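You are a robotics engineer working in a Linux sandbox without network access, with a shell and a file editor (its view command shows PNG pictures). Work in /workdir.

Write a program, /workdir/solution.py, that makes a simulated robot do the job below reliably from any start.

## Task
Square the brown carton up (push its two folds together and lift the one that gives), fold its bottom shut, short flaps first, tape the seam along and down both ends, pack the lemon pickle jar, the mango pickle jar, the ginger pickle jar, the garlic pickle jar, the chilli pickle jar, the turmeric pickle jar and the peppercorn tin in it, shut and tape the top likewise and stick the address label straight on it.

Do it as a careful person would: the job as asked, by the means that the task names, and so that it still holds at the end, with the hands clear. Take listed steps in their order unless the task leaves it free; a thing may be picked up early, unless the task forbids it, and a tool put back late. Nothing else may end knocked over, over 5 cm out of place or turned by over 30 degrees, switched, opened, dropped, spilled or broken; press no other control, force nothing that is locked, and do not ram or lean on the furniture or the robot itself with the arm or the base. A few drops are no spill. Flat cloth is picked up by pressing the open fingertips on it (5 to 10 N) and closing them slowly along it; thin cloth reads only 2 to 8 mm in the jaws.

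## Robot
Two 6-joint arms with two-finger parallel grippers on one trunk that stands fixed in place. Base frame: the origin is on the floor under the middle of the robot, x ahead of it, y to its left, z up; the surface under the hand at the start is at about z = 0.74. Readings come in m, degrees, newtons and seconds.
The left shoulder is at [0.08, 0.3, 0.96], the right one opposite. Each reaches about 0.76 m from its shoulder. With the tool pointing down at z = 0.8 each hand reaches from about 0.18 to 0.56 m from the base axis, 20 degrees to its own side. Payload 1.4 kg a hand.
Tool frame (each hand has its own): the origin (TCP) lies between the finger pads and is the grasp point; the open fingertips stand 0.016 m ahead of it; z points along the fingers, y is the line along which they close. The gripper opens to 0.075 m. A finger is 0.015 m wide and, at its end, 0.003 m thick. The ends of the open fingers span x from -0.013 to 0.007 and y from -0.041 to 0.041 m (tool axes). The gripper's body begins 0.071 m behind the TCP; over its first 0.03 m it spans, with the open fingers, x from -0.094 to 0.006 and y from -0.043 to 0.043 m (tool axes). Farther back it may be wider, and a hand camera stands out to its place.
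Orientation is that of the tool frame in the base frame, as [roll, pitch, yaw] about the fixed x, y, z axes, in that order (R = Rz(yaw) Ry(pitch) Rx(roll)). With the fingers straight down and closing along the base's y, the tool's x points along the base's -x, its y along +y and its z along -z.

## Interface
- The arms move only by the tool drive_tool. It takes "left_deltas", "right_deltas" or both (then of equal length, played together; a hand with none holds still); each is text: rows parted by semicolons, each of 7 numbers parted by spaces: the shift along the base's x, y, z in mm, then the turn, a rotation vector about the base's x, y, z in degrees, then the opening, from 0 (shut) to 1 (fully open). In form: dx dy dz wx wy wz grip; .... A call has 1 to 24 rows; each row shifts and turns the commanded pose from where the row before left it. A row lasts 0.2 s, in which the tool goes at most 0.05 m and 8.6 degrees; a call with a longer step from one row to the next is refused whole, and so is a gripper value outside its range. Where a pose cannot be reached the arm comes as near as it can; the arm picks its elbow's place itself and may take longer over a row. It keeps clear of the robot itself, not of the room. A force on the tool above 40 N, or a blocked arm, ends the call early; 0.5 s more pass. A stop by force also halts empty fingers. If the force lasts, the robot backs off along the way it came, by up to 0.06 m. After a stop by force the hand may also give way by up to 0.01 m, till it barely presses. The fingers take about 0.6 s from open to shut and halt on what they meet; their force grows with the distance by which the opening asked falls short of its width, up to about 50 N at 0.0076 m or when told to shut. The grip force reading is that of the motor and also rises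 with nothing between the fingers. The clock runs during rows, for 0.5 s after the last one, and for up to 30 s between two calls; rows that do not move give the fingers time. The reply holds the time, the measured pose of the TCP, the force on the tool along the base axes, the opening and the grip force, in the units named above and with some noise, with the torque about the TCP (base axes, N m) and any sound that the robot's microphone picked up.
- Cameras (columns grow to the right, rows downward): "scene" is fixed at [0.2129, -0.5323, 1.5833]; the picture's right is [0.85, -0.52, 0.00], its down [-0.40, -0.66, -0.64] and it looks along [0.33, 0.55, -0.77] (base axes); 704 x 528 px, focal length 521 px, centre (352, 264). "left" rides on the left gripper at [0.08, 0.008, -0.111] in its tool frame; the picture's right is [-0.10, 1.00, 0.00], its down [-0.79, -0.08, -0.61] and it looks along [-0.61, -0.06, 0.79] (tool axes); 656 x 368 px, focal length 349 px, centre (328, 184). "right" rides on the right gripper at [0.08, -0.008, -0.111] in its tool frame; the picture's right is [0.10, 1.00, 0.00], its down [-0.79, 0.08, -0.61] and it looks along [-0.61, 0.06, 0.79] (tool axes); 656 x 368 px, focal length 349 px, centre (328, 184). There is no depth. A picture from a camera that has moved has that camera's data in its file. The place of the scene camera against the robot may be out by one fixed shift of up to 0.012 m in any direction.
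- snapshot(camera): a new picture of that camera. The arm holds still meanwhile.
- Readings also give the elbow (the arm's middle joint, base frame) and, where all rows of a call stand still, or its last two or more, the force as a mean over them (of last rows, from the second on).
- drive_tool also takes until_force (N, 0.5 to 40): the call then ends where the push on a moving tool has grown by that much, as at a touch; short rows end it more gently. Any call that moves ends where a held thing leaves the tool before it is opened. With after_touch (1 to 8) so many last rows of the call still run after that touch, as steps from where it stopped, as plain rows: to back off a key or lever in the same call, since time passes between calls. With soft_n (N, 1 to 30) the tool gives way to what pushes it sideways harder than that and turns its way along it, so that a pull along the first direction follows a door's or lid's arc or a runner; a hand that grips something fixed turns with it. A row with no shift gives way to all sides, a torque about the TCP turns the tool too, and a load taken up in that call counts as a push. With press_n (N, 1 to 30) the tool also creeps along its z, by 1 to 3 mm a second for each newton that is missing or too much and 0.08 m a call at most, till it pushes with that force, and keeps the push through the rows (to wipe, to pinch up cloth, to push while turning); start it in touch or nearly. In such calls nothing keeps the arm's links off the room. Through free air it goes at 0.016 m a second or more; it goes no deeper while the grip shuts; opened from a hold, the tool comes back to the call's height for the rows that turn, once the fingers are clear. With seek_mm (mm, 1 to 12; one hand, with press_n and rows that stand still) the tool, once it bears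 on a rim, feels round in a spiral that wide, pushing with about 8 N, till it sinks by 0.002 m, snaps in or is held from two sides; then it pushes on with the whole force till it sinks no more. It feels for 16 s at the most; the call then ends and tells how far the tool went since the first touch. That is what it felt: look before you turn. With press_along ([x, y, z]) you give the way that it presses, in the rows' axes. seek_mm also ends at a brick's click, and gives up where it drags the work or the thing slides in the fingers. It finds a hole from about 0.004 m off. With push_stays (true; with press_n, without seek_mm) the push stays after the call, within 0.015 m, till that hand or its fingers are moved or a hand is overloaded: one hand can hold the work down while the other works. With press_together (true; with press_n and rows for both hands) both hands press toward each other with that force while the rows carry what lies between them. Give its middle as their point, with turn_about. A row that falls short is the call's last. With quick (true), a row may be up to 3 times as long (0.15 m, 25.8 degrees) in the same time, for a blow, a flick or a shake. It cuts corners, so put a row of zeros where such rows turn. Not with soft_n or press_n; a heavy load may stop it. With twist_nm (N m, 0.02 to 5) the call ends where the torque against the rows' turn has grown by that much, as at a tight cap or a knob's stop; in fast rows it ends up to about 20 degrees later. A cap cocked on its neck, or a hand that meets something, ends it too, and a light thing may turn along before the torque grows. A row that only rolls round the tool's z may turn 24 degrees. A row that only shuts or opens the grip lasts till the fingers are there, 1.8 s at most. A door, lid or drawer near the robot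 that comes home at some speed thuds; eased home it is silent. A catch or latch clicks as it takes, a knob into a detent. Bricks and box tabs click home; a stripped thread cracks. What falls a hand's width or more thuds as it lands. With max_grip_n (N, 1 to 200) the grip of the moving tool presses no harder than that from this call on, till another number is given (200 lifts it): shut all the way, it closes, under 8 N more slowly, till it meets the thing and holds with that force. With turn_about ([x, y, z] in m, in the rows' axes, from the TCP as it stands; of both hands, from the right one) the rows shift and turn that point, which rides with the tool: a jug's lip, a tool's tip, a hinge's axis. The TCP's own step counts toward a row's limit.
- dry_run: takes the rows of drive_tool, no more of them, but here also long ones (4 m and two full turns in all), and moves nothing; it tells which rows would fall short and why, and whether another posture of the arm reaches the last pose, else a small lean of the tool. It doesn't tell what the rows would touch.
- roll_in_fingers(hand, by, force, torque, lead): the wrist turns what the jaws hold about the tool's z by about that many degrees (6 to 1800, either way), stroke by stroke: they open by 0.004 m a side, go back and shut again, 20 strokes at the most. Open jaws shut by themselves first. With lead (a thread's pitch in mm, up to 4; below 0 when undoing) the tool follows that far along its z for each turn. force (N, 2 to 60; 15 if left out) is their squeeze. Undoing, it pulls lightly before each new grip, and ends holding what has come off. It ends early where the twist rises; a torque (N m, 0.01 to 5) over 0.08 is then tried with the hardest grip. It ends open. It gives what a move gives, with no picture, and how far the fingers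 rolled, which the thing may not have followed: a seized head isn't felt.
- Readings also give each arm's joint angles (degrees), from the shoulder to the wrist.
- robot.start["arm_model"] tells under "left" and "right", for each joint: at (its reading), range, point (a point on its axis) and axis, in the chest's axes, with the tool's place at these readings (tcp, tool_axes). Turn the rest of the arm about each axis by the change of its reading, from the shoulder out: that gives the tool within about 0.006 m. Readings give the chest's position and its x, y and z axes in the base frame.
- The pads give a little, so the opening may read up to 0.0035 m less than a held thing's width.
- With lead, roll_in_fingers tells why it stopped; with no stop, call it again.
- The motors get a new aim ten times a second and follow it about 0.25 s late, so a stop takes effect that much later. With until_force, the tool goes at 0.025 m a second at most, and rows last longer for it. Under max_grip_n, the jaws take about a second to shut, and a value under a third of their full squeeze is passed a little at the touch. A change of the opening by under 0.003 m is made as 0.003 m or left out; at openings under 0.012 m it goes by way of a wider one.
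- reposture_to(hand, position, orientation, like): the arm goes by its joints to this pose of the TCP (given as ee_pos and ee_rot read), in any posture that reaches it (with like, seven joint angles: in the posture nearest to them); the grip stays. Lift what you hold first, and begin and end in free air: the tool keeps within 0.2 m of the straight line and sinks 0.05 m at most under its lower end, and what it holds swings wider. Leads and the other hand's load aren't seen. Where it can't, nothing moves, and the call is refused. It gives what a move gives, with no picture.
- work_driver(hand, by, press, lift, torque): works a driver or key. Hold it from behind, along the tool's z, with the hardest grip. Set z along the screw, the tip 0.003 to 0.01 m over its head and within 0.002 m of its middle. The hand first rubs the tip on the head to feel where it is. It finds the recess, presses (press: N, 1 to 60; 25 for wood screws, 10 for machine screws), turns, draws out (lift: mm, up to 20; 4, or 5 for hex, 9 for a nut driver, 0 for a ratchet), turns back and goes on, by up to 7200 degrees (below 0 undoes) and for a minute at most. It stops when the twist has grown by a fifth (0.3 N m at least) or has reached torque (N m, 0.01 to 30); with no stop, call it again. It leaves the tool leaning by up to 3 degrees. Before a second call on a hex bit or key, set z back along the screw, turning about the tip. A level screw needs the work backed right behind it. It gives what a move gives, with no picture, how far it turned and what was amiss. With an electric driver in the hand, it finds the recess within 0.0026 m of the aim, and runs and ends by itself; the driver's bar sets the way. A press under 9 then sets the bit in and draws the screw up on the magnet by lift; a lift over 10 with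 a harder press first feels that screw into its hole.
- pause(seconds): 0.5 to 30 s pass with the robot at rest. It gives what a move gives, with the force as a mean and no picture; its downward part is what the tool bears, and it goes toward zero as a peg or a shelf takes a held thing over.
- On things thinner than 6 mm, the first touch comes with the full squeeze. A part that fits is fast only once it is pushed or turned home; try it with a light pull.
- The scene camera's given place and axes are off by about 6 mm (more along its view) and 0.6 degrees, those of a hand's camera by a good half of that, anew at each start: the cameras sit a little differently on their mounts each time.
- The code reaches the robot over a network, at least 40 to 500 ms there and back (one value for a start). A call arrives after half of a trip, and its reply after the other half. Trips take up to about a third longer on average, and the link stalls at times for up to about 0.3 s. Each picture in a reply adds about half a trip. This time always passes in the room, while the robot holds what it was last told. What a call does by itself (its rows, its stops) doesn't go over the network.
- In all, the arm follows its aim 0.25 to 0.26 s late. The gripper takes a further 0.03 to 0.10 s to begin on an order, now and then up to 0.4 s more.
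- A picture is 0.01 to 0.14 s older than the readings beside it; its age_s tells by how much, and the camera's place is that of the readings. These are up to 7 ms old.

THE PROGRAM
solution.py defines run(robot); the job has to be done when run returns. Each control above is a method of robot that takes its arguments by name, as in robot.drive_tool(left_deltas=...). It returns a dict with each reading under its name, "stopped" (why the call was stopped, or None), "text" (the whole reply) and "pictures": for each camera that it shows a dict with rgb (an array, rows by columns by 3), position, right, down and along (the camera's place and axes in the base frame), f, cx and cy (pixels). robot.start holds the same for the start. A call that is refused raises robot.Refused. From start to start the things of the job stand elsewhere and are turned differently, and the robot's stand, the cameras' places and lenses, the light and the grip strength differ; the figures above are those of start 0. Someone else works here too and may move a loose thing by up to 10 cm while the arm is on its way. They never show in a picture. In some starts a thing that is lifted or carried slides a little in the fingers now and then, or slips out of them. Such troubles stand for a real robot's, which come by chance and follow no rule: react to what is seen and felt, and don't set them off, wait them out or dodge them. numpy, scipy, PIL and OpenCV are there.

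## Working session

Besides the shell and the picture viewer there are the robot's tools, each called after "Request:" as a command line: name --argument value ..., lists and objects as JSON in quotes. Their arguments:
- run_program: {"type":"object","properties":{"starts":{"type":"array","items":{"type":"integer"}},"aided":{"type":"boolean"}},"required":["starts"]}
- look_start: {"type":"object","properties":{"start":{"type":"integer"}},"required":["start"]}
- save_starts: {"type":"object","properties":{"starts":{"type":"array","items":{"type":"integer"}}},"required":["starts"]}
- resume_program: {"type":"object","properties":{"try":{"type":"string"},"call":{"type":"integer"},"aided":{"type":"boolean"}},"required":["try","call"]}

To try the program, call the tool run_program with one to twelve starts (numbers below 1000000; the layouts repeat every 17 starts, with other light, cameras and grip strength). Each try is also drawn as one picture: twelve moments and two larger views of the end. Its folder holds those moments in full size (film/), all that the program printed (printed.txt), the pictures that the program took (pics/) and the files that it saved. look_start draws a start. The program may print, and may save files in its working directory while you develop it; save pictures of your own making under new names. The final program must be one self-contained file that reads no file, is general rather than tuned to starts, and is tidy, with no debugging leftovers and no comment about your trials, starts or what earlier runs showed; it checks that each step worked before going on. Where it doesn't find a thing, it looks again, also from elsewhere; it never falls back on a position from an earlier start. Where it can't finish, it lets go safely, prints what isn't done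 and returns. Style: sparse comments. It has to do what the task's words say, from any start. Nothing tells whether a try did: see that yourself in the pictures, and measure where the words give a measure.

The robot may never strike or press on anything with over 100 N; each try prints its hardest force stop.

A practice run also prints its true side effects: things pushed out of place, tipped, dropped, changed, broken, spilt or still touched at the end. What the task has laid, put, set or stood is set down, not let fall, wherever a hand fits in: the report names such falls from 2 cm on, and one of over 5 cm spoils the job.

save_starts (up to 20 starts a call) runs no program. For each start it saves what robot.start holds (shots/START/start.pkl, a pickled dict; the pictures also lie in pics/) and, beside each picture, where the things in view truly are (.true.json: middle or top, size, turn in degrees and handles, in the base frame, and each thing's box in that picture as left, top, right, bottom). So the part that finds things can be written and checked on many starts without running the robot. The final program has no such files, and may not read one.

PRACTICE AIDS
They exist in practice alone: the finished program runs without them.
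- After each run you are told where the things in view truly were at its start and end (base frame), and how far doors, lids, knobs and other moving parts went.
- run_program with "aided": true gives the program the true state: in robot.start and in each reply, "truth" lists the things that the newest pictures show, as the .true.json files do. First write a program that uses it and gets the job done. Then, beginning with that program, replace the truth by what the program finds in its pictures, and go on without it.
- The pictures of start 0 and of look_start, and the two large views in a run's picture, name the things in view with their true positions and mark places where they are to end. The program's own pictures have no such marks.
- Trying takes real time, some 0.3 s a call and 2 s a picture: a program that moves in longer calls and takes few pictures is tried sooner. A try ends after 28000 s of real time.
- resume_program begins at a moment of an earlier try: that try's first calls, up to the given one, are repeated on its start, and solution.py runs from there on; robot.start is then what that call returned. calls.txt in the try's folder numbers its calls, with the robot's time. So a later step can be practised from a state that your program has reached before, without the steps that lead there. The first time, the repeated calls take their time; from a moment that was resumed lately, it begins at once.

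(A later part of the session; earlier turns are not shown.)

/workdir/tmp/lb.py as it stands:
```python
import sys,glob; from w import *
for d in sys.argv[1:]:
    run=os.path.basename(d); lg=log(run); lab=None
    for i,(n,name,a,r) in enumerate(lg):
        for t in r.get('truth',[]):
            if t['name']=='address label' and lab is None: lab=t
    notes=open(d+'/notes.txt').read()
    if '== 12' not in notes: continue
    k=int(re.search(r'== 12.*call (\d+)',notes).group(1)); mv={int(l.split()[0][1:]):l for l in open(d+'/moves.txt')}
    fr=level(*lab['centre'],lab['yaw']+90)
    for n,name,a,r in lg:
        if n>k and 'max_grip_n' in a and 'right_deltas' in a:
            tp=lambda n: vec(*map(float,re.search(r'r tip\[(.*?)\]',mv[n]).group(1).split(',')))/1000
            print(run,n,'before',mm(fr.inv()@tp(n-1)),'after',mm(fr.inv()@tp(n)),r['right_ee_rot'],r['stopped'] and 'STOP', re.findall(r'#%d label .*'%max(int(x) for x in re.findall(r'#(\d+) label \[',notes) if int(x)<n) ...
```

Request:
run_program --starts '[68,69,70,71,72,73,74,75,76,77,78,79]' --aided true

```text
start 68: the program ran to its end; ended at 1028 s after 604 calls; force stops 0; side effects: none; picture: runs/110_start68/film.png
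truly, at the start (base frame, m): brown carton middle [0.401, 0.014, 0.742], turned -78.0 degrees; lemon pickle jar middle [0.308, 0.204, 0.775], turned 126.0 degrees; brown carton inside top [0.36, 0.005, 0.824], turned -78.0 degrees; mango pickle jar middle [0.564, 0.45, 0.775], turned 49.0 degrees; ginger pickle jar middle [0.432, 0.452, 0.775], turned 179.0 degrees; garlic pickle jar middle [0.304, 0.289, 0.775], turned 35.0 degrees; chilli pickle jar middle [0.623, 0.077, 0.775], turned -30.0 degrees; turmeric pickle jar middle [0.412, 0.331, 0.775], turned 7.0 degrees; peppercorn tin middle [0.55, 0.165, 0.766], turned -175.0 degrees; address label middle [0.766, -0.304, 0.815], turned -66.0 degrees; brown carton left bottom flap middle [0.312, 0.026, 0.748], turned to 0.0 degrees (shut 90.0, open 0.0); brown carton front bottom flap middle [0.315, -0.004, 0.742], turned to -0.0 degrees (shut 90.0, open 0.0); brown carton left wall middle [0.395, 0.044, 0.748], turned to 2.0 degrees (shut 90.0, open 0.0); brown carton back bottom flap middle [0.349, -0.161, 0.751], turned to 0.0 degrees (shut 90.0, open 0.0); brown carton right bottom flap middle [0.359, -0.189, 0.745], turned to -0.0 degrees (shut 90.0, open 0.0); brown carton back wall middle [0.435, -0.142, 0.751], turned to 178.0 degrees (shut 90.0, open 0.0)
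truly, at the end (base frame, m): brown carton middle [0.394, -0.108, 0.79], turned 137.0 degrees; address label middle [0.421, -0.066, 0.84], turned -132.0 degrees; red tape gun middle [0.429, -0.375, 0.769], turned 0.0 degrees; lemon half middle [0.435, -0.585, 0.757], turned -90.0 degrees; lemon coaster middle [0.435, -0.585, 0.743], turned -90.0 degrees; brown carton front top flap middle [0.422, -0.078, 0.838], turned to 90.2 degrees (shut 90.0, open 0.0); brown carton left top flap middle [0.501, -0.096, 0.834], turned to 89.9 degrees (shut 90.0, open 0.0); slatted press cage middle [0.345, -0.65, 0.768], turned -90.0 degrees; brown carton right top flap middle [0.397, 0.001, 0.834], turned to 89.9 degrees (shut 90.0, open 0.0); brown carton right wall middle [0.367, 0.029, 0.79], turned to 89.0 degrees (shut 90.0, open 0.0); brown carton left wall middle [0.531, -0.123, 0.79], turned to 89.0 degrees (shut 90.0, open 0.0); wooden plunger middle [0.525, -0.635, 0.765], turned -90.0 degrees
truly, parts that move: brown carton left bottom flap turns from 90 (shut) to 0 (open) degrees: 0 at the start, -0.5 to 166.2 on the way, 89.7 at the end; brown carton front bottom flap turns from 90 (shut) to 0 (open) degrees: -0 at the start, -1.5 to 90.3 on the way, 90 at the end; brown carton left wall turns from 90 (shut) to 0 (open) degrees: 2 at the start, 2 to 135 on the way, 89 at the end; brown carton back bottom flap turns from 90 (shut) to 0 (open) degrees: 0 at the start, -14.9 to 90.4 on the way, 90 at the end; brown carton right bottom flap turns from 90 (shut) to 0 (open) degrees: -0 at the start, -0 to 169.3 on the way, 89.7 at the end; brown carton back wall turns from 90 (shut) to 0 (open) degrees: 178 at the start, 45 to 178 on the way, 91 at the end; brown carton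 left top flap turns from 90 (shut) to 0 (open) degrees: 0 at the start, -4.7 to 99.4 on the way, 89.9 at the end; brown carton front top flap turns from 90 (shut) to 0 (open) degrees: -0 at the start, -0.4 to 90.3 on the way, 90.2 at the end
done to press the label down

start 69: the program ran to its end; ended at 978 s after 659 calls; force stops 0; side effects: none; picture: runs/110_start69/film.png
truly, at the start (base frame, m): brown carton middle [0.396, -0.011, 0.742], turned -100.0 degrees; lemon pickle jar middle [0.498, 0.161, 0.775], turned 104.0 degrees; brown carton inside top [0.354, -0.003, 0.823], turned -100.0 degrees; mango pickle jar middle [0.264, 0.215, 0.775], turned 162.0 degrees; ginger pickle jar middle [0.386, 0.178, 0.775], turned -117.0 degrees; garlic pickle jar middle [0.505, 0.296, 0.775], turned 149.0 degrees; chilli pickle jar middle [0.585, 0.089, 0.775], turned -107.0 degrees; turmeric pickle jar middle [0.618, 0.296, 0.775], turned 59.0 degrees; peppercorn tin middle [0.579, -0.012, 0.766], turned 5.0 degrees; address label middle [0.65, -0.354, 0.815], turned -66.0 degrees; brown carton back bottom flap middle [0.28, -0.152, 0.751], turned to 0.0 degrees (shut 90.0, open 0.0); brown carton front bottom flap middle [0.308, 0.005, 0.742], turned to 0.0 degrees (shut 90.0, open 0.0); brown carton left bottom flap middle [0.318, 0.034, 0.748], turned to 0.0 degrees (shut 90.0, open 0.0); brown carton right bottom flap middle [0.278, -0.182, 0.745], turned to -0.0 degrees (shut 90.0, open 0.0); brown carton back wall middle [0.367, -0.168, 0.751], turned to 178.0 degrees (shut 90.0, open 0.0); brown carton left wall middle [0.401, 0.019, 0.748], turned to 2.0 degrees (shut 90.0, open 0.0)
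truly, at the end (base frame, m): brown carton middle [0.403, -0.137, 0.79], turned 141.0 degrees; address label middle [0.426, -0.091, 0.84], turned -130.0 degrees; red tape gun middle [0.381, -0.422, 0.769], turned 2.0 degrees; brown carton front top flap middle [0.429, -0.106, 0.838], turned to 90.2 degrees (shut 90.0, open 0.0); brown carton left top flap middle [0.509, -0.118, 0.834], turned to 89.9 degrees (shut 90.0, open 0.0); lemon coaster middle [0.385, -0.635, 0.743], turned -90.0 degrees; label feeder middle [0.673, -0.343, 0.777], turned -66.0 degrees; brown carton left wall middle [0.541, -0.143, 0.79], turned to 89.0 degrees (shut 90.0, open 0.0)
truly, parts that move: brown carton back bottom flap turns from 90 (shut) to 0 (open) degrees: 0 at the start, -13.7 to 90.4 on the way, 90 at the end; brown carton front bottom flap turns from 90 (shut) to 0 (open) degrees: 0 at the start, -2 to 90.3 on the way, 90 at the end; brown carton left bottom flap turns from 90 (shut) to 0 (open) degrees: 0 at the start, -1.2 to 165 on the way, 89.7 at the end; brown carton right bottom flap turns from 90 (shut) to 0 (open) degrees: -0 at the start, -0 to 169.7 on the way, 89.7 at the end; brown carton back wall turns from 90 (shut) to 0 (open) degrees: 178 at the start, 45 to 178 on the way, 91 at the end; brown carton left wall turns from 90 (shut) to 0 (open) degrees: 2 at the start, 2 to 135 on the way, 89 at the end; brown carton left top flap turns from 90 (shut) to 0 (open) degrees: 0 at the start, -4.3 to 98.6 on the way, 89.9 at the end; brown carton front top flap turns from 90 (shut) to 0 (open) degrees: 0 at the start, -0.8 to 90.3 on the way, 90.2 at the end
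Trouble: the lemon pickle jar is not in the jaws
done to press the label down

start 70: the program ran to its end; ended at 1082 s after 717 calls; force stops 0; side effects: none; picture: runs/110_start70/film.png
truly, at the start (base frame, m): brown carton middle [0.435, -0.07, 0.742], turned -90.0 degrees; lemon pickle jar middle [0.317, 0.129, 0.775], turned -117.0 degrees; brown carton inside top [0.393, -0.07, 0.823], turned -90.0 degrees; mango pickle jar middle [0.483, 0.282, 0.775], turned -104.0 degrees; ginger pickle jar middle [0.449, 0.101, 0.775], turned -111.0 degrees; garlic pickle jar middle [0.392, 0.271, 0.775], turned -17.0 degrees; chilli pickle jar middle [0.429, 0.181, 0.775], turned 22.0 degrees; turmeric pickle jar middle [0.296, 0.252, 0.775], turned 52.0 degrees; peppercorn tin middle [0.537, 0.171, 0.766], turned 158.0 degrees; address label middle [0.65, -0.41, 0.815], turned -90.0 degrees; brown carton left bottom flap middle [0.35, -0.04, 0.748], turned to 0.0 degrees (shut 90.0, open 0.0); brown carton front bottom flap middle [0.346, -0.07, 0.742], turned to 0.0 degrees (shut 90.0, open 0.0); brown carton left wall middle [0.435, -0.04, 0.748], turned to 2.0 degrees (shut 90.0, open 0.0); brown carton back bottom flap middle [0.346, -0.23, 0.751], turned to 0.0 degrees (shut 90.0, open 0.0); brown carton right bottom flap middle [0.35, -0.26, 0.745], turned to -0.0 degrees (shut 90.0, open 0.0); brown carton back wall middle [0.435, -0.23, 0.751], turned to 178.0 degrees (shut 90.0, open 0.0)
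truly, at the end (base frame, m): brown carton middle [0.394, -0.124, 0.79], turned 138.0 degrees; address label middle [0.418, -0.072, 0.84], turned -131.0 degrees; red tape gun middle [0.434, -0.475, 0.769], turned 1.0 degrees; brown carton front top flap middle [0.422, -0.094, 0.838], turned to 90.2 degrees (shut 90.0, open 0.0); brown carton left top flap middle [0.5, -0.111, 0.834], turned to 89.9 degrees (shut 90.0, open 0.0); brown carton left wall middle [0.531, -0.138, 0.79], turned to 89.0 degrees (shut 90.0, open 0.0); label feeder middle [0.676, -0.41, 0.777], turned -90.0 degrees; brown carton right top flap middle [0.396, -0.014, 0.834], turned to 89.9 degrees (shut 90.0, open 0.0); brown carton right wall middle [0.366, 0.013, 0.79], turned to 89.0 degrees (shut 90.0, open 0.0); lemon half middle [0.435, -0.685, 0.757], turned -90.0 degrees
truly, parts that move: brown carton left bottom flap turns from 90 (shut) to 0 (open) degrees: 0 at the start, -1.1 to 165.9 on the way, 89.7 at the end; brown carton front bottom flap turns from 90 (shut) to 0 (open) degrees: 0 at the start, -1.5 to 90.3 on the way, 90 at the end; brown carton left wall turns from 90 (shut) to 0 (open) degrees: 2 at the start, 2 to 135 on the way, 89 at the end; brown carton back bottom flap turns from 90 (shut) to 0 (open) degrees: 0 at the start, -13.3 to 90.4 on the way, 90.1 at the end; brown carton right bottom flap turns from 90 (shut) to 0 (open) degrees: -0 at the start, -0 to 169.3 on the way, 89.7 at the end; brown carton back wall turns from 90 (shut) to 0 (open) degrees: 178 at the start, 45 to 178 on the way, 91 at the end; brown carton left top flap turns from 90 (shut) to 0 (open) degrees: 0 at the start, -2 to 100.2 on the way, 89.9 at the end; brown carton front top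 flap turns from 90 (shut) to 0 (open) degrees: 0 at the start, -1 to 90.3 on the way, 90.2 at the end
Trouble: stopped in row 6 (right hand): the held thing left the tool; the commanded pose is now the measured one
Trouble: the controller broke the call off; the robot may have moved
Trouble: the controller broke the call off; the robot may have moved
done to press the label down

start 71: the program ran to its end; ended at 1078 s after 647 calls; force stops 1, the hardest at 40 N; side effects: none; picture: runs/110_start71/film.png
truly, at the start (base frame, m): brown carton middle [0.365, 0.053, 0.742], turned -57.0 degrees; lemon pickle jar middle [0.65, -0.012, 0.775], turned 153.0 degrees; brown carton inside top [0.33, 0.031, 0.823], turned -57.0 degrees; mango pickle jar middle [0.331, 0.281, 0.775], turned -77.0 degrees; ginger pickle jar middle [0.423, 0.238, 0.775], turned 60.0 degrees; garlic pickle jar middle [0.454, 0.375, 0.775], turned 16.0 degrees; chilli pickle jar middle [0.622, 0.294, 0.775], turned -133.0 degrees; turmeric pickle jar middle [0.539, 0.199, 0.775], turned 169.0 degrees; peppercorn tin middle [0.65, 0.205, 0.766], turned 170.0 degrees; address label middle [0.667, -0.34, 0.815], turned -90.0 degrees; brown carton front bottom flap middle [0.291, 0.005, 0.742], turned to 0.0 degrees (shut 90.0, open 0.0); brown carton left bottom flap middle [0.278, 0.033, 0.748], turned to 0.0 degrees (shut 90.0, open 0.0); brown carton back bottom flap middle [0.377, -0.129, 0.751], turned to 0.0 degrees (shut 90.0, open 0.0); brown carton left top flap middle [0.421, 0.124, 0.748], turned to 0.0 degrees (shut 90.0, open 0.0); brown carton left wall middle [0.349, 0.079, 0.748], turned to 2.0 degrees (shut 90.0, open 0.0); brown carton right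 bottom flap middle [0.396, -0.153, 0.745], turned to -0.0 degrees (shut 90.0, open 0.0)
truly, at the end (base frame, m): brown carton middle [0.404, -0.126, 0.79], turned 137.0 degrees; address label middle [0.426, -0.083, 0.84], turned -135.0 degrees; red tape gun middle [0.43, -0.373, 0.769], turned 1.0 degrees; lemon half middle [0.435, -0.585, 0.757], turned -90.0 degrees; brown carton front top flap middle [0.432, -0.096, 0.838], turned to 90.2 degrees (shut 90.0, open 0.0); lemon coaster middle [0.435, -0.585, 0.743], turned -90.0 degrees; brown carton left top flap middle [0.51, -0.114, 0.834], turned to 89.9 degrees (shut 90.0, open 0.0); slatted press cage middle [0.345, -0.65, 0.768], turned -90.0 degrees; brown carton left wall middle [0.541, -0.141, 0.79], turned to 88.9 degrees (shut 90.0, open 0.0); wooden plunger middle [0.525, -0.635, 0.765], turned -90.0 degrees; brown carton right top flap middle [0.407, -0.016, 0.834], turned to 89.9 degrees (shut 90.0, open 0.0); brown carton right wall middle [0.377, 0.011, 0.79], turned to 88.9 degrees (shut 90.0, open 0.0); label feeder middle [0.693, -0.34, 0.777], turned -90.0 degrees
truly, parts that move: brown carton front bottom flap turns from 90 (shut) to 0 (open) degrees: 0 at the start, -5.6 to 90.4 on the way, 90 at the end; brown carton left bottom flap turns from 90 (shut) to 0 (open) degrees: 0 at the start, 0 to 165.6 on the way, 89.9 at the end; brown carton back bottom flap turns from 90 (shut) to 0 (open) degrees: 0 at the start, -16.4 to 90.4 on the way, 90 at the end; brown carton left top flap turns from 90 (shut) to 0 (open) degrees: 0 at the start, -1.8 to 98.4 on the way, 89.9 at the end; brown carton left wall turns from 90 (shut) to 0 (open) degrees: 2 at the start, 2 to 135 on the way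, 88.9 at the end; brown carton right bottom flap turns from 90 (shut) to 0 (open) degrees: -0 at the start, -0 to 168.4 on the way, 89.7 at the end; brown carton back wall turns from 90 (shut) to 0 (open) degrees: 178 at the start, 45 to 178 on the way, 91.1 at the end; brown carton front top flap turns from 90 (shut) to 0 (open) degrees: 0 at the start, -0.6 to 90.3 on the way, 90.2 at the end
Trouble: stopped in row 5 (left hand): the force on the tool passed its limit at 40 N (the readings are from after the stop); the commanded pose is now the measured one
done to press the label down

start 72: the program ran to its end; ended at 1114 s after 652 calls; force stops 0; side effects: none; picture: runs/110_start72/film.png
truly, at the start (base frame, m): brown carton middle [0.45, -0.048, 0.742], turned -97.0 degrees; lemon pickle jar middle [0.279, 0.247, 0.775], turned -104.0 degrees; brown carton inside top [0.408, -0.043, 0.824], turned -97.0 degrees; mango pickle jar middle [0.304, 0.142, 0.775], turned 66.0 degrees; ginger pickle jar middle [0.429, 0.197, 0.775], turned 83.0 degrees; garlic pickle jar middle [0.317, 0.38, 0.775], turned 171.0 degrees; chilli pickle jar middle [0.543, 0.16, 0.775], turned -97.0 degrees; turmeric pickle jar middle [0.534, 0.277, 0.775], turned 6.0 degrees; peppercorn tin middle [0.404, 0.283, 0.766], turned 45.0 degrees; address label middle [0.738, -0.324, 0.815], turned -100.0 degrees; brown carton front bottom flap middle [0.362, -0.038, 0.742], turned to -0.0 degrees (shut 90.0, open 0.0); brown carton left bottom flap middle [0.37, -0.008, 0.748], turned to 0.0 degrees (shut 90.0, open 0.0); brown carton back bottom flap middle [0.343, -0.197, 0.751], turned to 0.0 degrees (shut 90.0, open 0.0); brown carton left wall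 middle [0.454, -0.018, 0.748], turned to 2.0 degrees (shut 90.0, open 0.0); brown carton right bottom flap middle [0.343, -0.227, 0.745], turned to -0.0 degrees (shut 90.0, open 0.0); brown carton back wall middle [0.431, -0.207, 0.751], turned to 178.0 degrees (shut 90.0, open 0.0)
truly, at the end (base frame, m): brown carton middle [0.388, -0.118, 0.79], turned 136.0 degrees; address label middle [0.413, -0.071, 0.84], turned -132.0 degrees; red tape gun middle [0.432, -0.418, 0.769], turned 1.0 degrees; brown carton left top flap middle [0.494, -0.108, 0.834], turned to 89.9 degrees (shut 90.0, open 0.0); brown carton front top flap middle [0.416, -0.089, 0.838], turned to 90.2 degrees (shut 90.0, open 0.0); lemon half middle [0.435, -0.635, 0.757], turned -90.0 degrees; brown carton left wall middle [0.524, -0.136, 0.79], turned to 89.0 degrees (shut 90.0, open 0.0); lemon coaster middle [0.435, -0.635, 0.743], turned -90.0 degrees; brown carton right top flap middle [0.394, -0.008, 0.834], turned to 89.9 degrees (shut 90.0, open 0.0); brown carton right wall middle [0.364, 0.02, 0.79], turned to 89.0 degrees (shut 90.0, open 0.0); slatted press cage middle [0.345, -0.7, 0.768], turned -90.0 degrees
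truly, parts that move: brown carton front bottom flap turns from 90 (shut) to 0 (open) degrees: -0 at the start, -2.4 to 90.3 on the way, 90 at the end; brown carton left bottom flap turns from 90 (shut) to 0 (open) degrees: 0 at the start, -2.1 to 165.7 on the way, 89.8 at the end; brown carton back bottom flap turns from 90 (shut) to 0 (open) degrees: 0 at the start, -11.4 to 90.5 on the way, 90 at the end; brown carton left wall turns from 90 (shut) to 0 (open) degrees: 2 at the start, 2 to 135 on the way, 89 at the end; brown carton right bottom flap turns from 90 (shut) to 0 (open) degrees: -0 at the start, -0 to 168.5 on the way, 89.7 at the end; brown carton back wall turns from 90 (shut) to 0 (open) degrees: 178 at the start, 45 to 178 on the way, 91 at the end; brown carton left top flap turns from 90 (shut) to 0 (open) degrees: 0 at the start, -2.1 to 99.5 on the way, 89.9 at the end; brown carton front top flap turns from 90 (shut) to 0 (open) degrees: -0 at the start, -0.8 to 90.3 on the way, 90.2 at the end
done to press the label down

start 73: the program ran to its end; ended at 1071 s after 618 calls; force stops 0; side effects: none; picture: runs/110_start73/film.png
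truly, at the start (base frame, m): brown carton middle [0.403, 0.038, 0.742], turned -69.0 degrees; lemon pickle jar middle [0.436, 0.296, 0.775], turned 19.0 degrees; brown carton inside top [0.363, 0.023, 0.823], turned -69.0 degrees; mango pickle jar middle [0.353, 0.232, 0.775], turned -27.0 degrees; ginger pickle jar middle [0.298, 0.366, 0.775], turned 144.0 degrees; garlic pickle jar middle [0.646, 0.294, 0.775], turned 17.0 degrees; chilli pickle jar middle [0.469, 0.209, 0.775], turned -118.0 degrees; turmeric pickle jar middle [0.403, 0.408, 0.775], turned -31.0 degrees; peppercorn tin middle [0.62, 0.145, 0.766], turned -84.0 degrees; address label middle [0.678, -0.339, 0.815], turned -119.0 degrees; brown carton front bottom flap middle [0.32, 0.006, 0.742], turned to 0.0 degrees (shut 90.0, open 0.0); brown carton left bottom flap middle [0.313, 0.035, 0.748], turned to 0.0 degrees (shut 90.0, open 0.0); brown carton back bottom flap middle [0.378, -0.143, 0.751], turned to 0.0 degrees (shut 90.0, open 0.0); brown carton left wall middle [0.392, 0.066, 0.748], turned to 2.0 degrees (shut 90.0, open 0.0); brown carton right bottom flap middle [0.393, -0.17, 0.745], turned to -0.0 degrees (shut 90.0, open 0.0); brown carton back wall middle [0.461, -0.111, 0.751], turned to 178.0 degrees (shut 90.0, open 0.0)
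truly, at the end (base frame, m): brown carton middle [0.399, -0.12, 0.79], turned 136.0 degrees; address label middle [0.427, -0.08, 0.84], turned -131.0 degrees; red tape gun middle [0.434, -0.378, 0.769], turned 0.0 degrees; lemon half middle [0.435, -0.585, 0.757], turned -90.0 degrees; lemon coaster middle [0.435, -0.585, 0.743], turned -90.0 degrees; brown carton front top flap middle [0.427, -0.091, 0.838], turned to 90.2 degrees (shut 90.0, open 0.0); brown carton left top flap middle [0.505, -0.11, 0.834], turned to 89.9 degrees (shut 90.0, open 0.0); slatted press cage middle [0.345, -0.65, 0.768], turned -90.0 degrees; brown carton left wall middle [0.535, -0.138, 0.79], turned to 88.9 degrees (shut 90.0, open 0.0); wooden plunger middle [0.525, -0.635, 0.765], turned -90.0 degrees; brown carton right top flap middle [0.404, -0.01, 0.834], turned to 89.9 degrees (shut 90.0, open 0.0); brown carton right wall middle [0.374, 0.018, 0.79], turned to 88.9 degrees (shut 90.0, open 0.0); label feeder middle [0.701, -0.352, 0.777], turned -119.0 degrees
truly, parts that move: brown carton front bottom flap turns from 90 (shut) to 0 (open) degrees: 0 at the start, -3.5 to 90.4 on the way, 90 at the end; brown carton left bottom flap turns from 90 (shut) to 0 (open) degrees: 0 at the start, -0.2 to 165.4 on the way, 89.7 at the end; brown carton back bottom flap turns from 90 (shut) to 0 (open) degrees: 0 at the start, -15.7 to 90.5 on the way, 90 at the end; brown carton left wall turns from 90 (shut) to 0 (open) degrees: 2 at the start, 2 to 135 on the way, 88.9 at the end; brown carton right bottom flap turns from 90 (shut) to 0 (open) degrees: -0 at the start, -0.2 to 169.9 on the way, 89.7 at the end; brown carton back wall turns from 90 (shut) to 0 (open) degrees: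 178 at the start, 45 to 178 on the way, 91.1 at the end; brown carton left top flap turns from 90 (shut) to 0 (open) degrees: 0 at the start, -2.2 to 99.9 on the way, 89.9 at the end; brown carton front top flap turns from 90 (shut) to 0 (open) degrees: 0 at the start, -0.6 to 90.3 on the way, 90.2 at the end
done to press the label down

start 74: the simulator could not run this start; take another

start 75: the program ran to its end; ended at 1041 s after 684 calls; force stops 0; side effects: none; picture: runs/110_start75/film.png
truly, at the start (base frame, m): brown carton middle [0.354, 0.014, 0.742], turned -97.0 degrees; lemon pickle jar middle [0.316, 0.182, 0.775], turned 49.0 degrees; brown carton inside top [0.312, 0.019, 0.823], turned -97.0 degrees; mango pickle jar middle [0.218, 0.178, 0.775], turned 94.0 degrees; ginger pickle jar middle [0.571, 0.338, 0.775], turned 62.0 degrees; garlic pickle jar middle [0.319, 0.27, 0.775], turned -85.0 degrees; chilli pickle jar middle [0.578, 0.046, 0.775], turned 136.0 degrees; turmeric pickle jar middle [0.425, 0.223, 0.775], turned 19.0 degrees; peppercorn tin middle [0.557, -0.058, 0.766], turned 88.0 degrees; address label middle [0.686, -0.374, 0.815], turned -72.0 degrees; brown carton back wall middle [0.335, -0.145, 0.751], turned to 178.0 degrees (shut 90.0, open 0.0); brown carton back bottom flap middle [0.247, -0.134, 0.751], turned to 0.0 degrees (shut 90.0, open 0.0); brown carton right wall middle [0.331, -0.175, 0.745], turned to 2.0 degrees (shut 90.0, open 0.0); brown carton right bottom flap middle [0.247, -0.165, 0.745], turned to -0.0 degrees (shut 90.0, open 0.0); brown carton back top flap middle [0.423, -0.155, 0.751], turned to 0.0 degrees (shut 90.0, open 0.0); brown carton right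 top flap middle [0.416, -0.185, 0.745], turned to -0.0 degrees (shut 90.0, open 0.0)
truly, at the end (base frame, m): brown carton middle [0.397, -0.128, 0.79], turned 139.0 degrees; address label middle [0.421, -0.079, 0.84], turned -130.0 degrees; red tape gun middle [0.381, -0.423, 0.769], turned 2.0 degrees; brown carton front top flap middle [0.424, -0.097, 0.838], turned to 90.2 degrees (shut 90.0, open 0.0); brown carton left top flap middle [0.503, -0.113, 0.834], turned to 89.9 degrees (shut 90.0, open 0.0); lemon half middle [0.385, -0.635, 0.757], turned -90.0 degrees; lemon coaster middle [0.385, -0.635, 0.743], turned -90.0 degrees; brown carton left wall middle [0.534, -0.14, 0.79], turned to 89.0 degrees (shut 90.0, open 0.0); brown carton right top flap middle [0.397, -0.018, 0.834], turned to 89.9 degrees (shut 90.0, open 0.0); brown carton right wall middle [0.367, 0.008, 0.79], turned to 89.0 degrees (shut 90.0, open 0.0)
truly, parts that move: brown carton back wall turns from 90 (shut) to 0 (open) degrees: 178 at the start, 45 to 178 on the way, 91 at the end; brown carton back bottom flap turns from 90 (shut) to 0 (open) degrees: 0 at the start, -19.2 to 90.4 on the way, 90 at the end; brown carton right wall turns from 90 (shut) to 0 (open) degrees: 2 at the start, 2 to 135 on the way, 89 at the end; brown carton right bottom flap turns from 90 (shut) to 0 (open) degrees: -0 at the start, -0 to 169.2 on the way, 89.7 at the end; brown carton back top flap turns from 90 (shut) to 0 (open) degrees: 0 at the start, 0 to 90.3 on the way, 90.1 at the end; brown carton right top flap turns from 90 (shut) to 0 (open) degrees: -0 at the start, -0.6 to 101.1 on the way, 89.9 at the end; brown carton left top flap turns from 90 (shut) to 0 (open) degrees: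 0 at the start, -2.1 to 99 on the way, 89.9 at the end; brown carton left wall turns from 90 (shut) to 0 (open) degrees: 2 at the start, 2 to 135 on the way, 89 at the end
done to press the label down

start 76: the simulator could not run this start; take another

start 77: the program ran to its end; ended at 1139 s after 697 calls; force stops 0; side effects: none; picture: runs/110_start77/film.png
truly, at the start (base frame, m): brown carton middle [0.435, 0.03, 0.742], turned -90.0 degrees; lemon pickle jar middle [0.304, 0.19, 0.775], turned 159.0 degrees; brown carton inside top [0.393, 0.03, 0.823], turned -90.0 degrees; mango pickle jar middle [0.59, 0.232, 0.775], turned -38.0 degrees; ginger pickle jar middle [0.498, 0.222, 0.775], turned 166.0 degrees; garlic pickle jar middle [0.527, 0.393, 0.775], turned 61.0 degrees; chilli pickle jar middle [0.62, 0.017, 0.775], turned 95.0 degrees; turmeric pickle jar middle [0.489, 0.304, 0.775], turned -109.0 degrees; peppercorn tin middle [0.64, -0.089, 0.766], turned -167.0 degrees; address label middle [0.65, -0.31, 0.815], turned -90.0 degrees; red tape gun middle [0.434, -0.37, 0.769], turned 0.0 degrees; brown carton left bottom flap middle [0.35, 0.06, 0.748], turned to 0.0 degrees (shut 90.0, open 0.0); brown carton left wall middle [0.435, 0.06, 0.748], turned to 2.0 degrees (shut 90.0, open 0.0); brown carton front bottom flap middle [0.346, 0.03, 0.742], turned to 0.0 degrees (shut 90.0, open 0.0); lemon half middle [0.435, -0.585, 0.757], turned -90.0 degrees; slatted press cage middle [0.345, -0.65, 0.768], turned -90.0 degrees
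truly, at the end (base frame, m): brown carton middle [0.397, -0.116, 0.79], turned 137.0 degrees; address label middle [0.422, -0.067, 0.84], turned -131.0 degrees; red tape gun middle [0.428, -0.372, 0.769], turned 0.0 degrees; lemon half middle [0.435, -0.585, 0.757], turned -90.0 degrees; lemon coaster middle [0.435, -0.585, 0.743], turned -90.0 degrees; brown carton front top flap middle [0.424, -0.086, 0.838], turned to 90.2 degrees (shut 90.0, open 0.0); brown carton left top flap middle [0.503, -0.103, 0.834], turned to 89.9 degrees (shut 90.0, open 0.0); slatted press cage middle [0.345, -0.65, 0.768], turned -90.0 degrees; brown carton left wall middle [0.534, -0.13, 0.79], turned to 89.0 degrees (shut 90.0, open 0.0); brown carton right top flap middle [0.399, -0.006, 0.834], turned to 89.9 degrees (shut 90.0, open 0.0); brown carton right wall middle [0.369, 0.021, 0.79], turned to 89.0 degrees (shut 90.0, open 0.0); label feeder middle [0.676, -0.31, 0.777], turned -90.0 degrees; wooden plunger middle [0.525, -0.635, 0.765], turned -90.0 degrees
truly, parts that move: brown carton left bottom flap turns from 90 (shut) to 0 (open) degrees: 0 at the start, -0.6 to 165.4 on the way, 89.7 at the end; brown carton left wall turns from 90 (shut) to 0 (open) degrees: 2 at the start, 2 to 135 on the way, 89 at the end; brown carton front bottom flap turns from 90 (shut) to 0 (open) degrees: 0 at the start, -2.6 to 90.4 on the way, 90 at the end; brown carton back wall turns from 90 (shut) to 0 (open) degrees: 178 at the start, 45 to 178 on the way, 91 at the end; brown carton left top flap turns from 90 (shut) to 0 (open) degrees: 0 at the start, -3.9 to 98.8 on the way, 89.9 at the end; brown carton back bottom flap turns from 90 (shut) to 0 (open) degrees: 0 at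 the start, -14.6 to 90.4 on the way, 90 at the end; brown carton front top flap turns from 90 (shut) to 0 (open) degrees: 0 at the start, -1.3 to 90.3 on the way, 90.2 at the end; brown carton right wall turns from 90 (shut) to 0 (open) degrees: 2 at the start, 2 to 135 on the way, 89 at the end
Trouble: the peppercorn tin is not in the jaws
Trouble: the controller broke the call off; the robot may have moved
done to press the label down

start 78: the program ran to its end; ended at 1059 s after 651 calls; force stops 0; side effects: none; picture: runs/110_start78/film.png
truly, at the start (base frame, m): brown carton middle [0.448, -0.029, 0.742], turned -95.0 degrees; lemon pickle jar middle [0.443, 0.159, 0.775], turned 143.0 degrees; brown carton inside top [0.406, -0.025, 0.824], turned -95.0 degrees; mango pickle jar middle [0.489, 0.274, 0.775], turned -7.0 degrees; ginger pickle jar middle [0.44, 0.367, 0.775], turned 1.0 degrees; garlic pickle jar middle [0.336, 0.128, 0.775], turned 93.0 degrees; chilli pickle jar middle [0.6, 0.269, 0.775], turned -77.0 degrees; turmeric pickle jar middle [0.584, 0.192, 0.775], turned -83.0 degrees; peppercorn tin middle [0.688, 0.247, 0.766], turned 61.0 degrees; address label middle [0.72, -0.395, 0.815], turned -77.0 degrees; brown carton front bottom flap middle [0.36, -0.02, 0.742], turned to -0.0 degrees (shut 90.0, open 0.0); brown carton left bottom flap middle [0.366, 0.009, 0.748], turned to 0.0 degrees (shut 90.0, open 0.0); brown carton back bottom flap middle [0.344, -0.179, 0.751], turned to 0.0 degrees (shut 90.0, open 0.0); brown carton left wall middle [0.451, 0.001, 0.748], turned to 2.0 degrees (shut 90.0, open 0.0); brown carton back wall middle [0.433, -0.188, 0.751], turned to 178.0 degrees (shut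 90.0, open 0.0); brown carton left top flap middle [0.536, -0.007, 0.748], turned to 0.0 degrees (shut 90.0, open 0.0)
truly, at the end (base frame, m): brown carton middle [0.392, -0.126, 0.79], turned 137.0 degrees; address label middle [0.421, -0.08, 0.84], turned -133.0 degrees; red tape gun middle [0.478, -0.422, 0.769], turned 1.0 degrees; brown carton left top flap middle [0.499, -0.114, 0.834], turned to 89.9 degrees (shut 90.0, open 0.0); brown carton front top flap middle [0.42, -0.096, 0.838], turned to 90.2 degrees (shut 90.0, open 0.0); lemon half middle [0.485, -0.635, 0.757], turned -90.0 degrees; brown carton left wall middle [0.529, -0.142, 0.79], turned to 89.0 degrees (shut 90.0, open 0.0); lemon coaster middle [0.485, -0.635, 0.743], turned -90.0 degrees; brown carton right top flap middle [0.396, -0.016, 0.834], turned to 89.9 degrees (shut 90.0, open 0.0); brown carton right wall middle [0.366, 0.011, 0.79], turned to 89.0 degrees (shut 90.0, open 0.0); slatted press cage middle [0.395, -0.7, 0.768], turned -90.0 degrees
truly, parts that move: brown carton front bottom flap turns from 90 (shut) to 0 (open) degrees: -0 at the start, -2.4 to 90.4 on the way, 90 at the end; brown carton left bottom flap turns from 90 (shut) to 0 (open) degrees: 0 at the start, -3.3 to 165.3 on the way, 89.7 at the end; brown carton back bottom flap turns from 90 (shut) to 0 (open) degrees: 0 at the start, -12.9 to 90.4 on the way, 90 at the end; brown carton left wall turns from 90 (shut) to 0 (open) degrees: 2 at the start, 2 to 135 on the way, 89 at the end; brown carton back wall turns from 90 (shut) to 0 (open) degrees: 178 at the start, 45 to 178 on the way, 91 at the end; brown carton left top flap turns from 90 (shut) to 0 (open) degrees: 0 at the start, -2 to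 99.4 on the way, 89.9 at the end; brown carton front top flap turns from 90 (shut) to 0 (open) degrees: -0 at the start, -0 to 90.3 on the way, 90.2 at the end; brown carton back top flap turns from 90 (shut) to 0 (open) degrees: 0 at the start, 0 to 90.3 on the way, 90.1 at the end
done to press the label down

start 79: the program ran to its end; ended at 992 s after 652 calls; force stops 0; side effects: none; picture: runs/110_start79/film.png
truly, at the start (base frame, m): brown carton middle [0.475, 0.006, 0.742], turned -101.0 degrees; lemon pickle jar middle [0.309, 0.192, 0.775], turned -137.0 degrees; brown carton inside top [0.434, 0.013, 0.824], turned -101.0 degrees; mango pickle jar middle [0.397, 0.37, 0.775], turned -34.0 degrees; ginger pickle jar middle [0.48, 0.359, 0.775], turned 13.0 degrees; garlic pickle jar middle [0.606, 0.123, 0.775], turned -96.0 degrees; chilli pickle jar middle [0.637, -0.006, 0.775], turned 4.0 degrees; turmeric pickle jar middle [0.67, 0.308, 0.775], turned -163.0 degrees; peppercorn tin middle [0.465, 0.23, 0.766], turned 60.0 degrees; address label middle [0.646, -0.319, 0.815], turned -100.0 degrees; red tape gun middle [0.434, -0.42, 0.769], turned 0.0 degrees; brown carton left bottom flap middle [0.397, 0.051, 0.748], turned to 0.0 degrees (shut 90.0, open 0.0); brown carton front bottom flap middle [0.388, 0.022, 0.742], turned to -0.0 degrees (shut 90.0, open 0.0); lemon half middle [0.435, -0.635, 0.757], turned -90.0 degrees; brown carton left wall middle [0.481, 0.035, 0.748], turned to 2.0 degrees (shut 90.0, open 0.0); lemon coaster middle [0.435, -0.635, 0.743], turned -90.0 degrees
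truly, at the end (base frame, m): brown carton middle [0.398, -0.121, 0.79], turned 136.0 degrees; address label middle [0.429, -0.077, 0.84], turned -132.0 degrees; red tape gun middle [0.429, -0.421, 0.769], turned 0.0 degrees; brown carton front top flap middle [0.426, -0.092, 0.838], turned to 90.2 degrees (shut 90.0, open 0.0); brown carton left top flap middle [0.505, -0.111, 0.834], turned to 89.9 degrees (shut 90.0, open 0.0); lemon half middle [0.435, -0.635, 0.757], turned -90.0 degrees; lemon coaster middle [0.435, -0.635, 0.743], turned -90.0 degrees; brown carton left wall middle [0.535, -0.138, 0.79], turned to 88.9 degrees (shut 90.0, open 0.0); label feeder middle [0.672, -0.323, 0.777], turned -100.0 degrees; brown carton right top flap middle [0.403, -0.012, 0.834], turned to 89.9 degrees (shut 90.0, open 0.0); brown carton right wall middle [0.373, 0.016, 0.79], turned to 88.9 degrees (shut 90.0, open 0.0)
truly, parts that move: brown carton left bottom flap turns from 90 (shut) to 0 (open) degrees: 0 at the start, -1 to 166.1 on the way, 89.7 at the end; brown carton front bottom flap turns from 90 (shut) to 0 (open) degrees: -0 at the start, -1.9 to 90.3 on the way, 90 at the end; brown carton left wall turns from 90 (shut) to 0 (open) degrees: 2 at the start, 2 to 135.1 on the way, 88.9 at the end; brown carton back bottom flap turns from 90 (shut) to 0 (open) degrees: 0 at the start, -11.3 to 90.4 on the way, 90 at the end; brown carton back wall turns from 90 (shut) to 0 (open) degrees: 178 at the start, 45 to 178 on the way, 91.1 at the end; brown carton left top flap turns from 90 (shut) to 0 (open) degrees: 0 at the start, -2 to 98.9 on the way, 89.9 at the end; brown carton right bottom flap turns from 90 (shut) to 0 (open) degrees: -0 at the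 start, -0 to 171.3 on the way, 89.7 at the end; brown carton back top flap turns from 90 (shut) to 0 (open) degrees: 0 at the start, 0 to 90.3 on the way, 90.1 at the end
done to press the label down
```

```bash
cd /workdir; grep '!!\|thud' runs/110_start*/notes.txt | cut -c1-260; ls runs/110_start74 runs/110_start76; tail -3 runs/110_start74/notes.txt runs/110_start76/notes.txt; cd tmp; python lb.py ../runs/110_start* 2>&1 | cut -c1-200
```

```text
runs/110_start69/notes.txt:!! #304 the lemon pickle jar is not in the jaws [546, 197, 188, 24, 39]
runs/110_start70/notes.txt:!! #247 stopped in row 6 (right hand): the held thing left the tool; the commanded pose is now the measured one [699]
runs/110_start70/notes.txt:!! #680 the controller broke the call off; the robot may have moved [751, 745]
runs/110_start70/notes.txt:!! #689 the controller broke the call off; the robot may have moved [750]
runs/110_start71/notes.txt:!! #65 stopped in row 5 (left hand): the force on the tool passed its limit at 40 N (the readings are from after the stop); the commanded pose is now the measured one [293, 251]
runs/110_start74/notes.txt:!! #102 stopped in row 6 (right hand): the force on the tool passed its limit at 40 N (the readings are from after the stop); the commanded pose is now the measured one [304, 245]
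runs/110_start74/notes.txt:!! #187 the flat carton does not give [297]
runs/110_start74/notes.txt:!! #284 the flat carton does not give [297]
runs/110_start74/notes.txt:!! #429 the flat carton does not give [297]
runs/110_start76/notes.txt:!! #406 stopped in row 6 (left hand): the held thing left the tool; the commanded pose is now the measured one [546, 197, 188, 24, 37]
runs/110_start76/notes.txt:!! #638 the controller broke the call off; the robot may have moved [751, 745]
runs/110_start77/notes.txt:!! #27 the peppercorn tin is not in the jaws [280, 180, 180, 152, 24, 39]
runs/110_start77/notes.txt:!! #670 the controller broke the call off; the robot may have moved [751, 745]
runs/110_start74:
fits.pkl
log.pkl
moves.txt
notes.txt
pics
printed.txt
solution.py
state_0.pkl
state_1.pkl
state_10.pkl
state_11.pkl
state_12.pkl
state_2.pkl
state_3.pkl
state_4.pkl
state_5.pkl
state_6.pkl
state_7.pkl
state_8.pkl
state_9.pkl

runs/110_start76:
fits.pkl
log.pkl
moves.txt
notes.txt
pics
printed.txt
solution.py
state_0.pkl
state_1.pkl
state_10.pkl
state_11.pkl
state_12.pkl
state_2.pkl
state_3.pkl
state_4.pkl
state_5.pkl
state_6.pkl
state_7.pkl
state_8.pkl
state_9.pkl
110_start68 577 before [-43, -4, 5] after [-42, -4, 7] [-118.1, 4.1, -68.2] None  0.87 ERR [-3, -3] 0.0
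110_start69 632 before [-43, -1, 2] after [-41, 0, 7] [-115.2, -2.5, -66.4] None  0.78 ERR [-4, 2] -0.9
110_start70 669 before [-39, -5, 2] after [-37, -5, 6] [-117.9, 1.9, -91.9] None 0.77 ERR [-1, -2] -0.5
110_start71 619 before [-40, 1, 1] after [-38, 0, 7] [-114.2, 5.4, -93.0] None e 0.81 ERR [-1, 2] 0.3
110_start72 625 before [-39, 0, 3] after [-36, 0, 10] [-115.8, -0.1, -98.6] None e 0.87 ERR [0, -1] 0.5
110_start73 592 before [-41, -4, -1] after [-31, 2, 22] [-133.4, -1.5, -118.4] None 0.84 ERR [-1, -4] -1.1
110_start74 1004 before [-42, 1, 2] after [-34, 0, 23] [-129.3, -4.0, -88.6] None e 0.78 ERR [0, 0] -0.6
110_start75 657 before [-46, 0, -3] after [-43, 0, 9] [-114.9, -1.9, -73.1] None  0.81 ERR [-5, 1] -1.7
110_start76 627 before [-40, -2, 3] after [-38, -2, 9] [-111.3, -1.0, -81.2] None e 0.79 ERR [1, 0] -0.2
110_start77 660 before [-41, -6, -1] after [-32, -6, 24] [-115.9, -1.0, -88.8] None  0.74 ERR [0, -6] -0.6
110_start78 623 before [-42, -1, 2] after [-39, -1, 14] [-113.5, 1.7, -77.7] None e 0.86 ERR [-2, 3] 0.0
110_start79 626 before [-43, -5, 1] after [-26, 0, 35] [-133.1, 2.1, -101.0] None e 0.79 ERR [0, -3] 0.4tail: option used in invalid context -- 3
```

```bash
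cd /workdir/runs; for r in 74 76; do echo == $r; tail -n 6 110_start$r/notes.txt | cut -c1-200; tail -n 8 110_start$r/moves.txt | cut -c1-200; cat 110_start$r/printed.txt | tail -n 5| cut -c1-300; done; for p in 73:592 77:660 79:626 68:577; do r=${p%:*}; n=${p#*:}; echo == $r; awk -v n=$n '{k=substr($1,2)+0; if (k>=n-5 && k<=n+10) print}' 110_start$r/moves.txt; done
```

```text
== 74
#984 handle 0.0218
#991 gun [337, -396] 1 share 0.94 ERR [1, -2] 0.7
== 12 stick the label on: call 991 t 1543
#995 stuck [  0.444  -0.055 137.4    -0.084  -0.117 -13.32 ] 0.9404 0.9412
#998 label [650, -310] -1 share 0.78 ERR [0, 0] -0.6
#1008 label up  moved [2, -2] [90. 90. 90. 90.] label [-216, 145, 49] yaw 43 tilt 53
#1004 r tip[616, -310, 838] miss[-2, 0, -12] F[-3, 0, 1] w0
#1005 r tip[482, -310, 860] miss[2, 2, 3] F[3, 1, -2] w0
#1006 r tip[481, -308, 921] miss[2, -1, 2] F[1, -2, -3] w0
#1009 r tip[381, -47, 923] miss[3, 1, 5] F[-1, -7, 0] w0
#1010 r tip[390, -54, 909] miss[3, 0, 4] F[-2, -8, -1] w0
#1011 r tip[393, -53, 911] miss[3, -1, 5] F[-1, -1, 0] w0
#1012 r tip[385, -45, 851] miss[-2, 3, -2] F[0, -11, 3] w0
#1013 r tip[384, -45, 853] miss[-2, 3, 2] F[2, 5, -1] w15
Trouble: stopped in row 6 (right hand): the force on the tool passed its limit at 40 N (the readings are from after the stop); the commanded pose is now the measured one
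Trouble: the flat carton does not give
Trouble: the flat carton does not give
Trouble: the flat carton does not give
== 76
#613 gun [293, -446] 0 share 0.92 ERR [4, -3] -0.7
== 12 stick the label on: call 613 t 1001
#617 stuck [  0.439  -0.056 137.32   -0.03    0.001   1.38 ] 0.9569 0.846
#620 label [655, -331] 8 share 0.79 ERR [1, 0] -0.2
#631 label up  moved [6, -5] [90. 90. 90. 90.] label [-255, 163, 55] yaw 52 tilt 40
!! #638 the controller broke the call off; the robot may have moved [751, 745]
#634 r tip[386, -56, 913] miss[2, 2, 0] F[-1, -2, 0] w0
#635 r tip[389, -54, 913] miss[1, 1, 0] F[-2, -4, 0] w0
#636 r tip[379, -47, 851] miss[-2, 6, -5] F[-1, -7, 2] w0
#637 r tip[379, -46, 853] miss[-2, 5, -2] F[2, 4, -1] w15
#638 r tip[324, -1, 917] miss[0, 0, 0] F[1, -1, -1] w15
#642 l tip[262, 294, 1094] miss[0, 2, 0] F[1, 2, -2] w0 r tip[324, 0, 917] miss[0, 0, 0] F[-1, 2, 1] w15
#643 l tip[262, 294, 1095] miss[0, 3, -1] F[1, 2, -2] w30 r tip[324, 0, 917] miss[0, 0, 0] F[-1, 0, 0] w30
#644 l tip[241, 294, 1114] miss[-1, 2, 1] F[1, 1, -1] w30 r tip[300, 12, 1012] miss[2, 2, -2] F[0, 0, -2] w30
Trouble: stopped in row 6 (left hand): the held thing left the tool; the commanded pose is now the measured one
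Trouble: the controller broke the call off; the robot may have moved
== 73
#588 r tip[611, -306, 834] miss[2, 0, 1] F[-8, -2, 2] w38
#589 r tip[612, -305, 814] miss[1, 0, 1] F[1, 0, 0] w38
#590 r tip[642, -323, 814] miss[1, 0, 1] F[-8, 0, 2] w38
#591 r tip[640, -322, 814] miss[3, -1, 9] F[1, 1, -1] w16
#592 r tip[652, -322, 837] miss[-9, -1, -14] F[4, 1, 0] w0
#593 r tip[529, -261, 859] miss[2, 3, 1] F[0, -2, 0] w0
#594 r tip[531, -260, 921] miss[0, 2, -1] F[-2, -2, -2] w0
#597 r tip[393, -55, 927] miss[1, 1, 1] F[-3, -9, 0] w0
#598 r tip[401, -61, 911] miss[2, 0, 2] F[1, 2, 0] w0
#599 r tip[402, -61, 913] miss[2, -1, 2] F[-2, -4, 0] w0
#600 r tip[393, -55, 850] miss[-1, 5, -2] F[-3, -9, 3] w0
#601 r tip[392, -56, 851] miss[-1, 6, 2] F[0, -2, -1] w15
#602 r tip[341, -6, 917] miss[-2, 4, 1] F[1, 8, -1] w15
== 77
#655 r tip[570, -312, 809] miss[6, -3, 6] F[-4, 1, 3] w38
#656 r tip[578, -314, 814] miss[2, -4, 6] F[-3, 0, -1] w38
#657 r tip[577, -315, 820] miss[1, -4, 1] F[2, 1, -3] w38
#658 r tip[612, -315, 821] miss[1, -4, 0] F[-4, 0, 2] w38
#659 r tip[609, -316, 814] miss[4, -3, 10] F[-1, 0, -2] w16
#660 r tip[618, -316, 839] miss[-6, -3, -15] F[-1, 1, 1] w0
#661 r tip[481, -316, 864] miss[2, -1, 2] F[3, -1, 0] w0
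#662 r tip[482, -315, 926] miss[1, -2, 0] F[2, -1, -3] w0
#665 r tip[387, -43, 927] miss[2, -3, 1] F[0, 0, 0] w0
#666 r tip[394, -50, 913] miss[3, -4, 0] F[-2, -2, 0] w0
#667 r tip[398, -53, 911] miss[2, -4, 1] F[-3, -8, 0] w0
#668 r tip[390, -45, 850] miss[-2, 1, -5] F[-1, -6, 2] w0
#669 r tip[389, -46, 852] miss[-2, 2, 0] F[1, 2, -1] w15
#670 r tip[335, 6, 912] miss[0, 0, 0] F[0, 0, 0] w15
== 79
#621 r tip[571, -311, 811] miss[2, 1, 4] F[-2, 1, 1] w38
#622 r tip[573, -310, 812] miss[2, 1, 6] F[-2, 0, -1] w38
#623 r tip[574, -310, 813] miss[2, 1, 8] F[2, 1, -3] w38
#624 r tip[611, -314, 820] miss[-1, -1, 1] F[-3, 0, 2] w38
#625 r tip[603, -316, 816] miss[7, 1, 13] F[0, 0, -3] w16
#626 r tip[620, -314, 850] miss[-10, -1, -21] F[-2, 0, 2] w0
#627 r tip[482, -295, 864] miss[0, 2, 2] F[3, 1, -1] w0
#628 r tip[484, -295, 926] miss[-3, 1, 0] F[0, 0, -2] w0
#631 r tip[391, -53, 922] miss[1, 3, 6] F[-2, -8, 0] w0
#632 r tip[397, -60, 910] miss[3, 2, 3] F[-2, -5, 0] w0
#633 r tip[401, -57, 913] miss[2, 1, 2] F[-3, -5, 1] w0
#634 r tip[394, -49, 855] miss[-3, 6, -7] F[-1, -6, 2] w0
#635 r tip[393, -47, 855] miss[-3, 4, -1] F[0, 2, -1] w15
#636 r tip[340, -1, 916] miss[-1, 4, 2] F[2, 5, -2] w15
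== 68
#572 r tip[692, -337, 808] miss[3, 0, 7] F[-4, 1, 3] w38
#573 r tip[695, -336, 811] miss[2, -1, 10] F[-2, 2, -2] w38
#574 r tip[697, -337, 817] miss[1, -1, 7] F[2, 0, -3] w38
#575 r tip[729, -326, 821] miss[1, 2, 3] F[-5, 0, 2] w38
#576 r tip[728, -325, 820] miss[2, 1, 8] F[2, -2, -2] w16
#577 r tip[729, -325, 822] miss[0, 1, 5] F[-4, 0, 1] w0
#578 r tip[609, -374, 866] miss[1, -3, 4] F[3, 1, -4] w0
#579 r tip[611, -375, 927] miss[0, -2, 2] F[-1, 2, -3] w0
#583 r tip[386, -39, 925] miss[0, -3, 3] F[-2, -6, -1] w0
#584 r tip[393, -47, 912] miss[2, -3, 1] F[-2, -6, 0] w0
#585 r tip[395, -49, 913] miss[2, -3, 1] F[-2, 0, 0] w0
#586 r tip[386, -41, 850] miss[-2, 2, -4] F[2, 1, 1] w0
#587 r tip[386, -41, 851] miss[-1, 2, 2] F[2, 4, -2] w15
```

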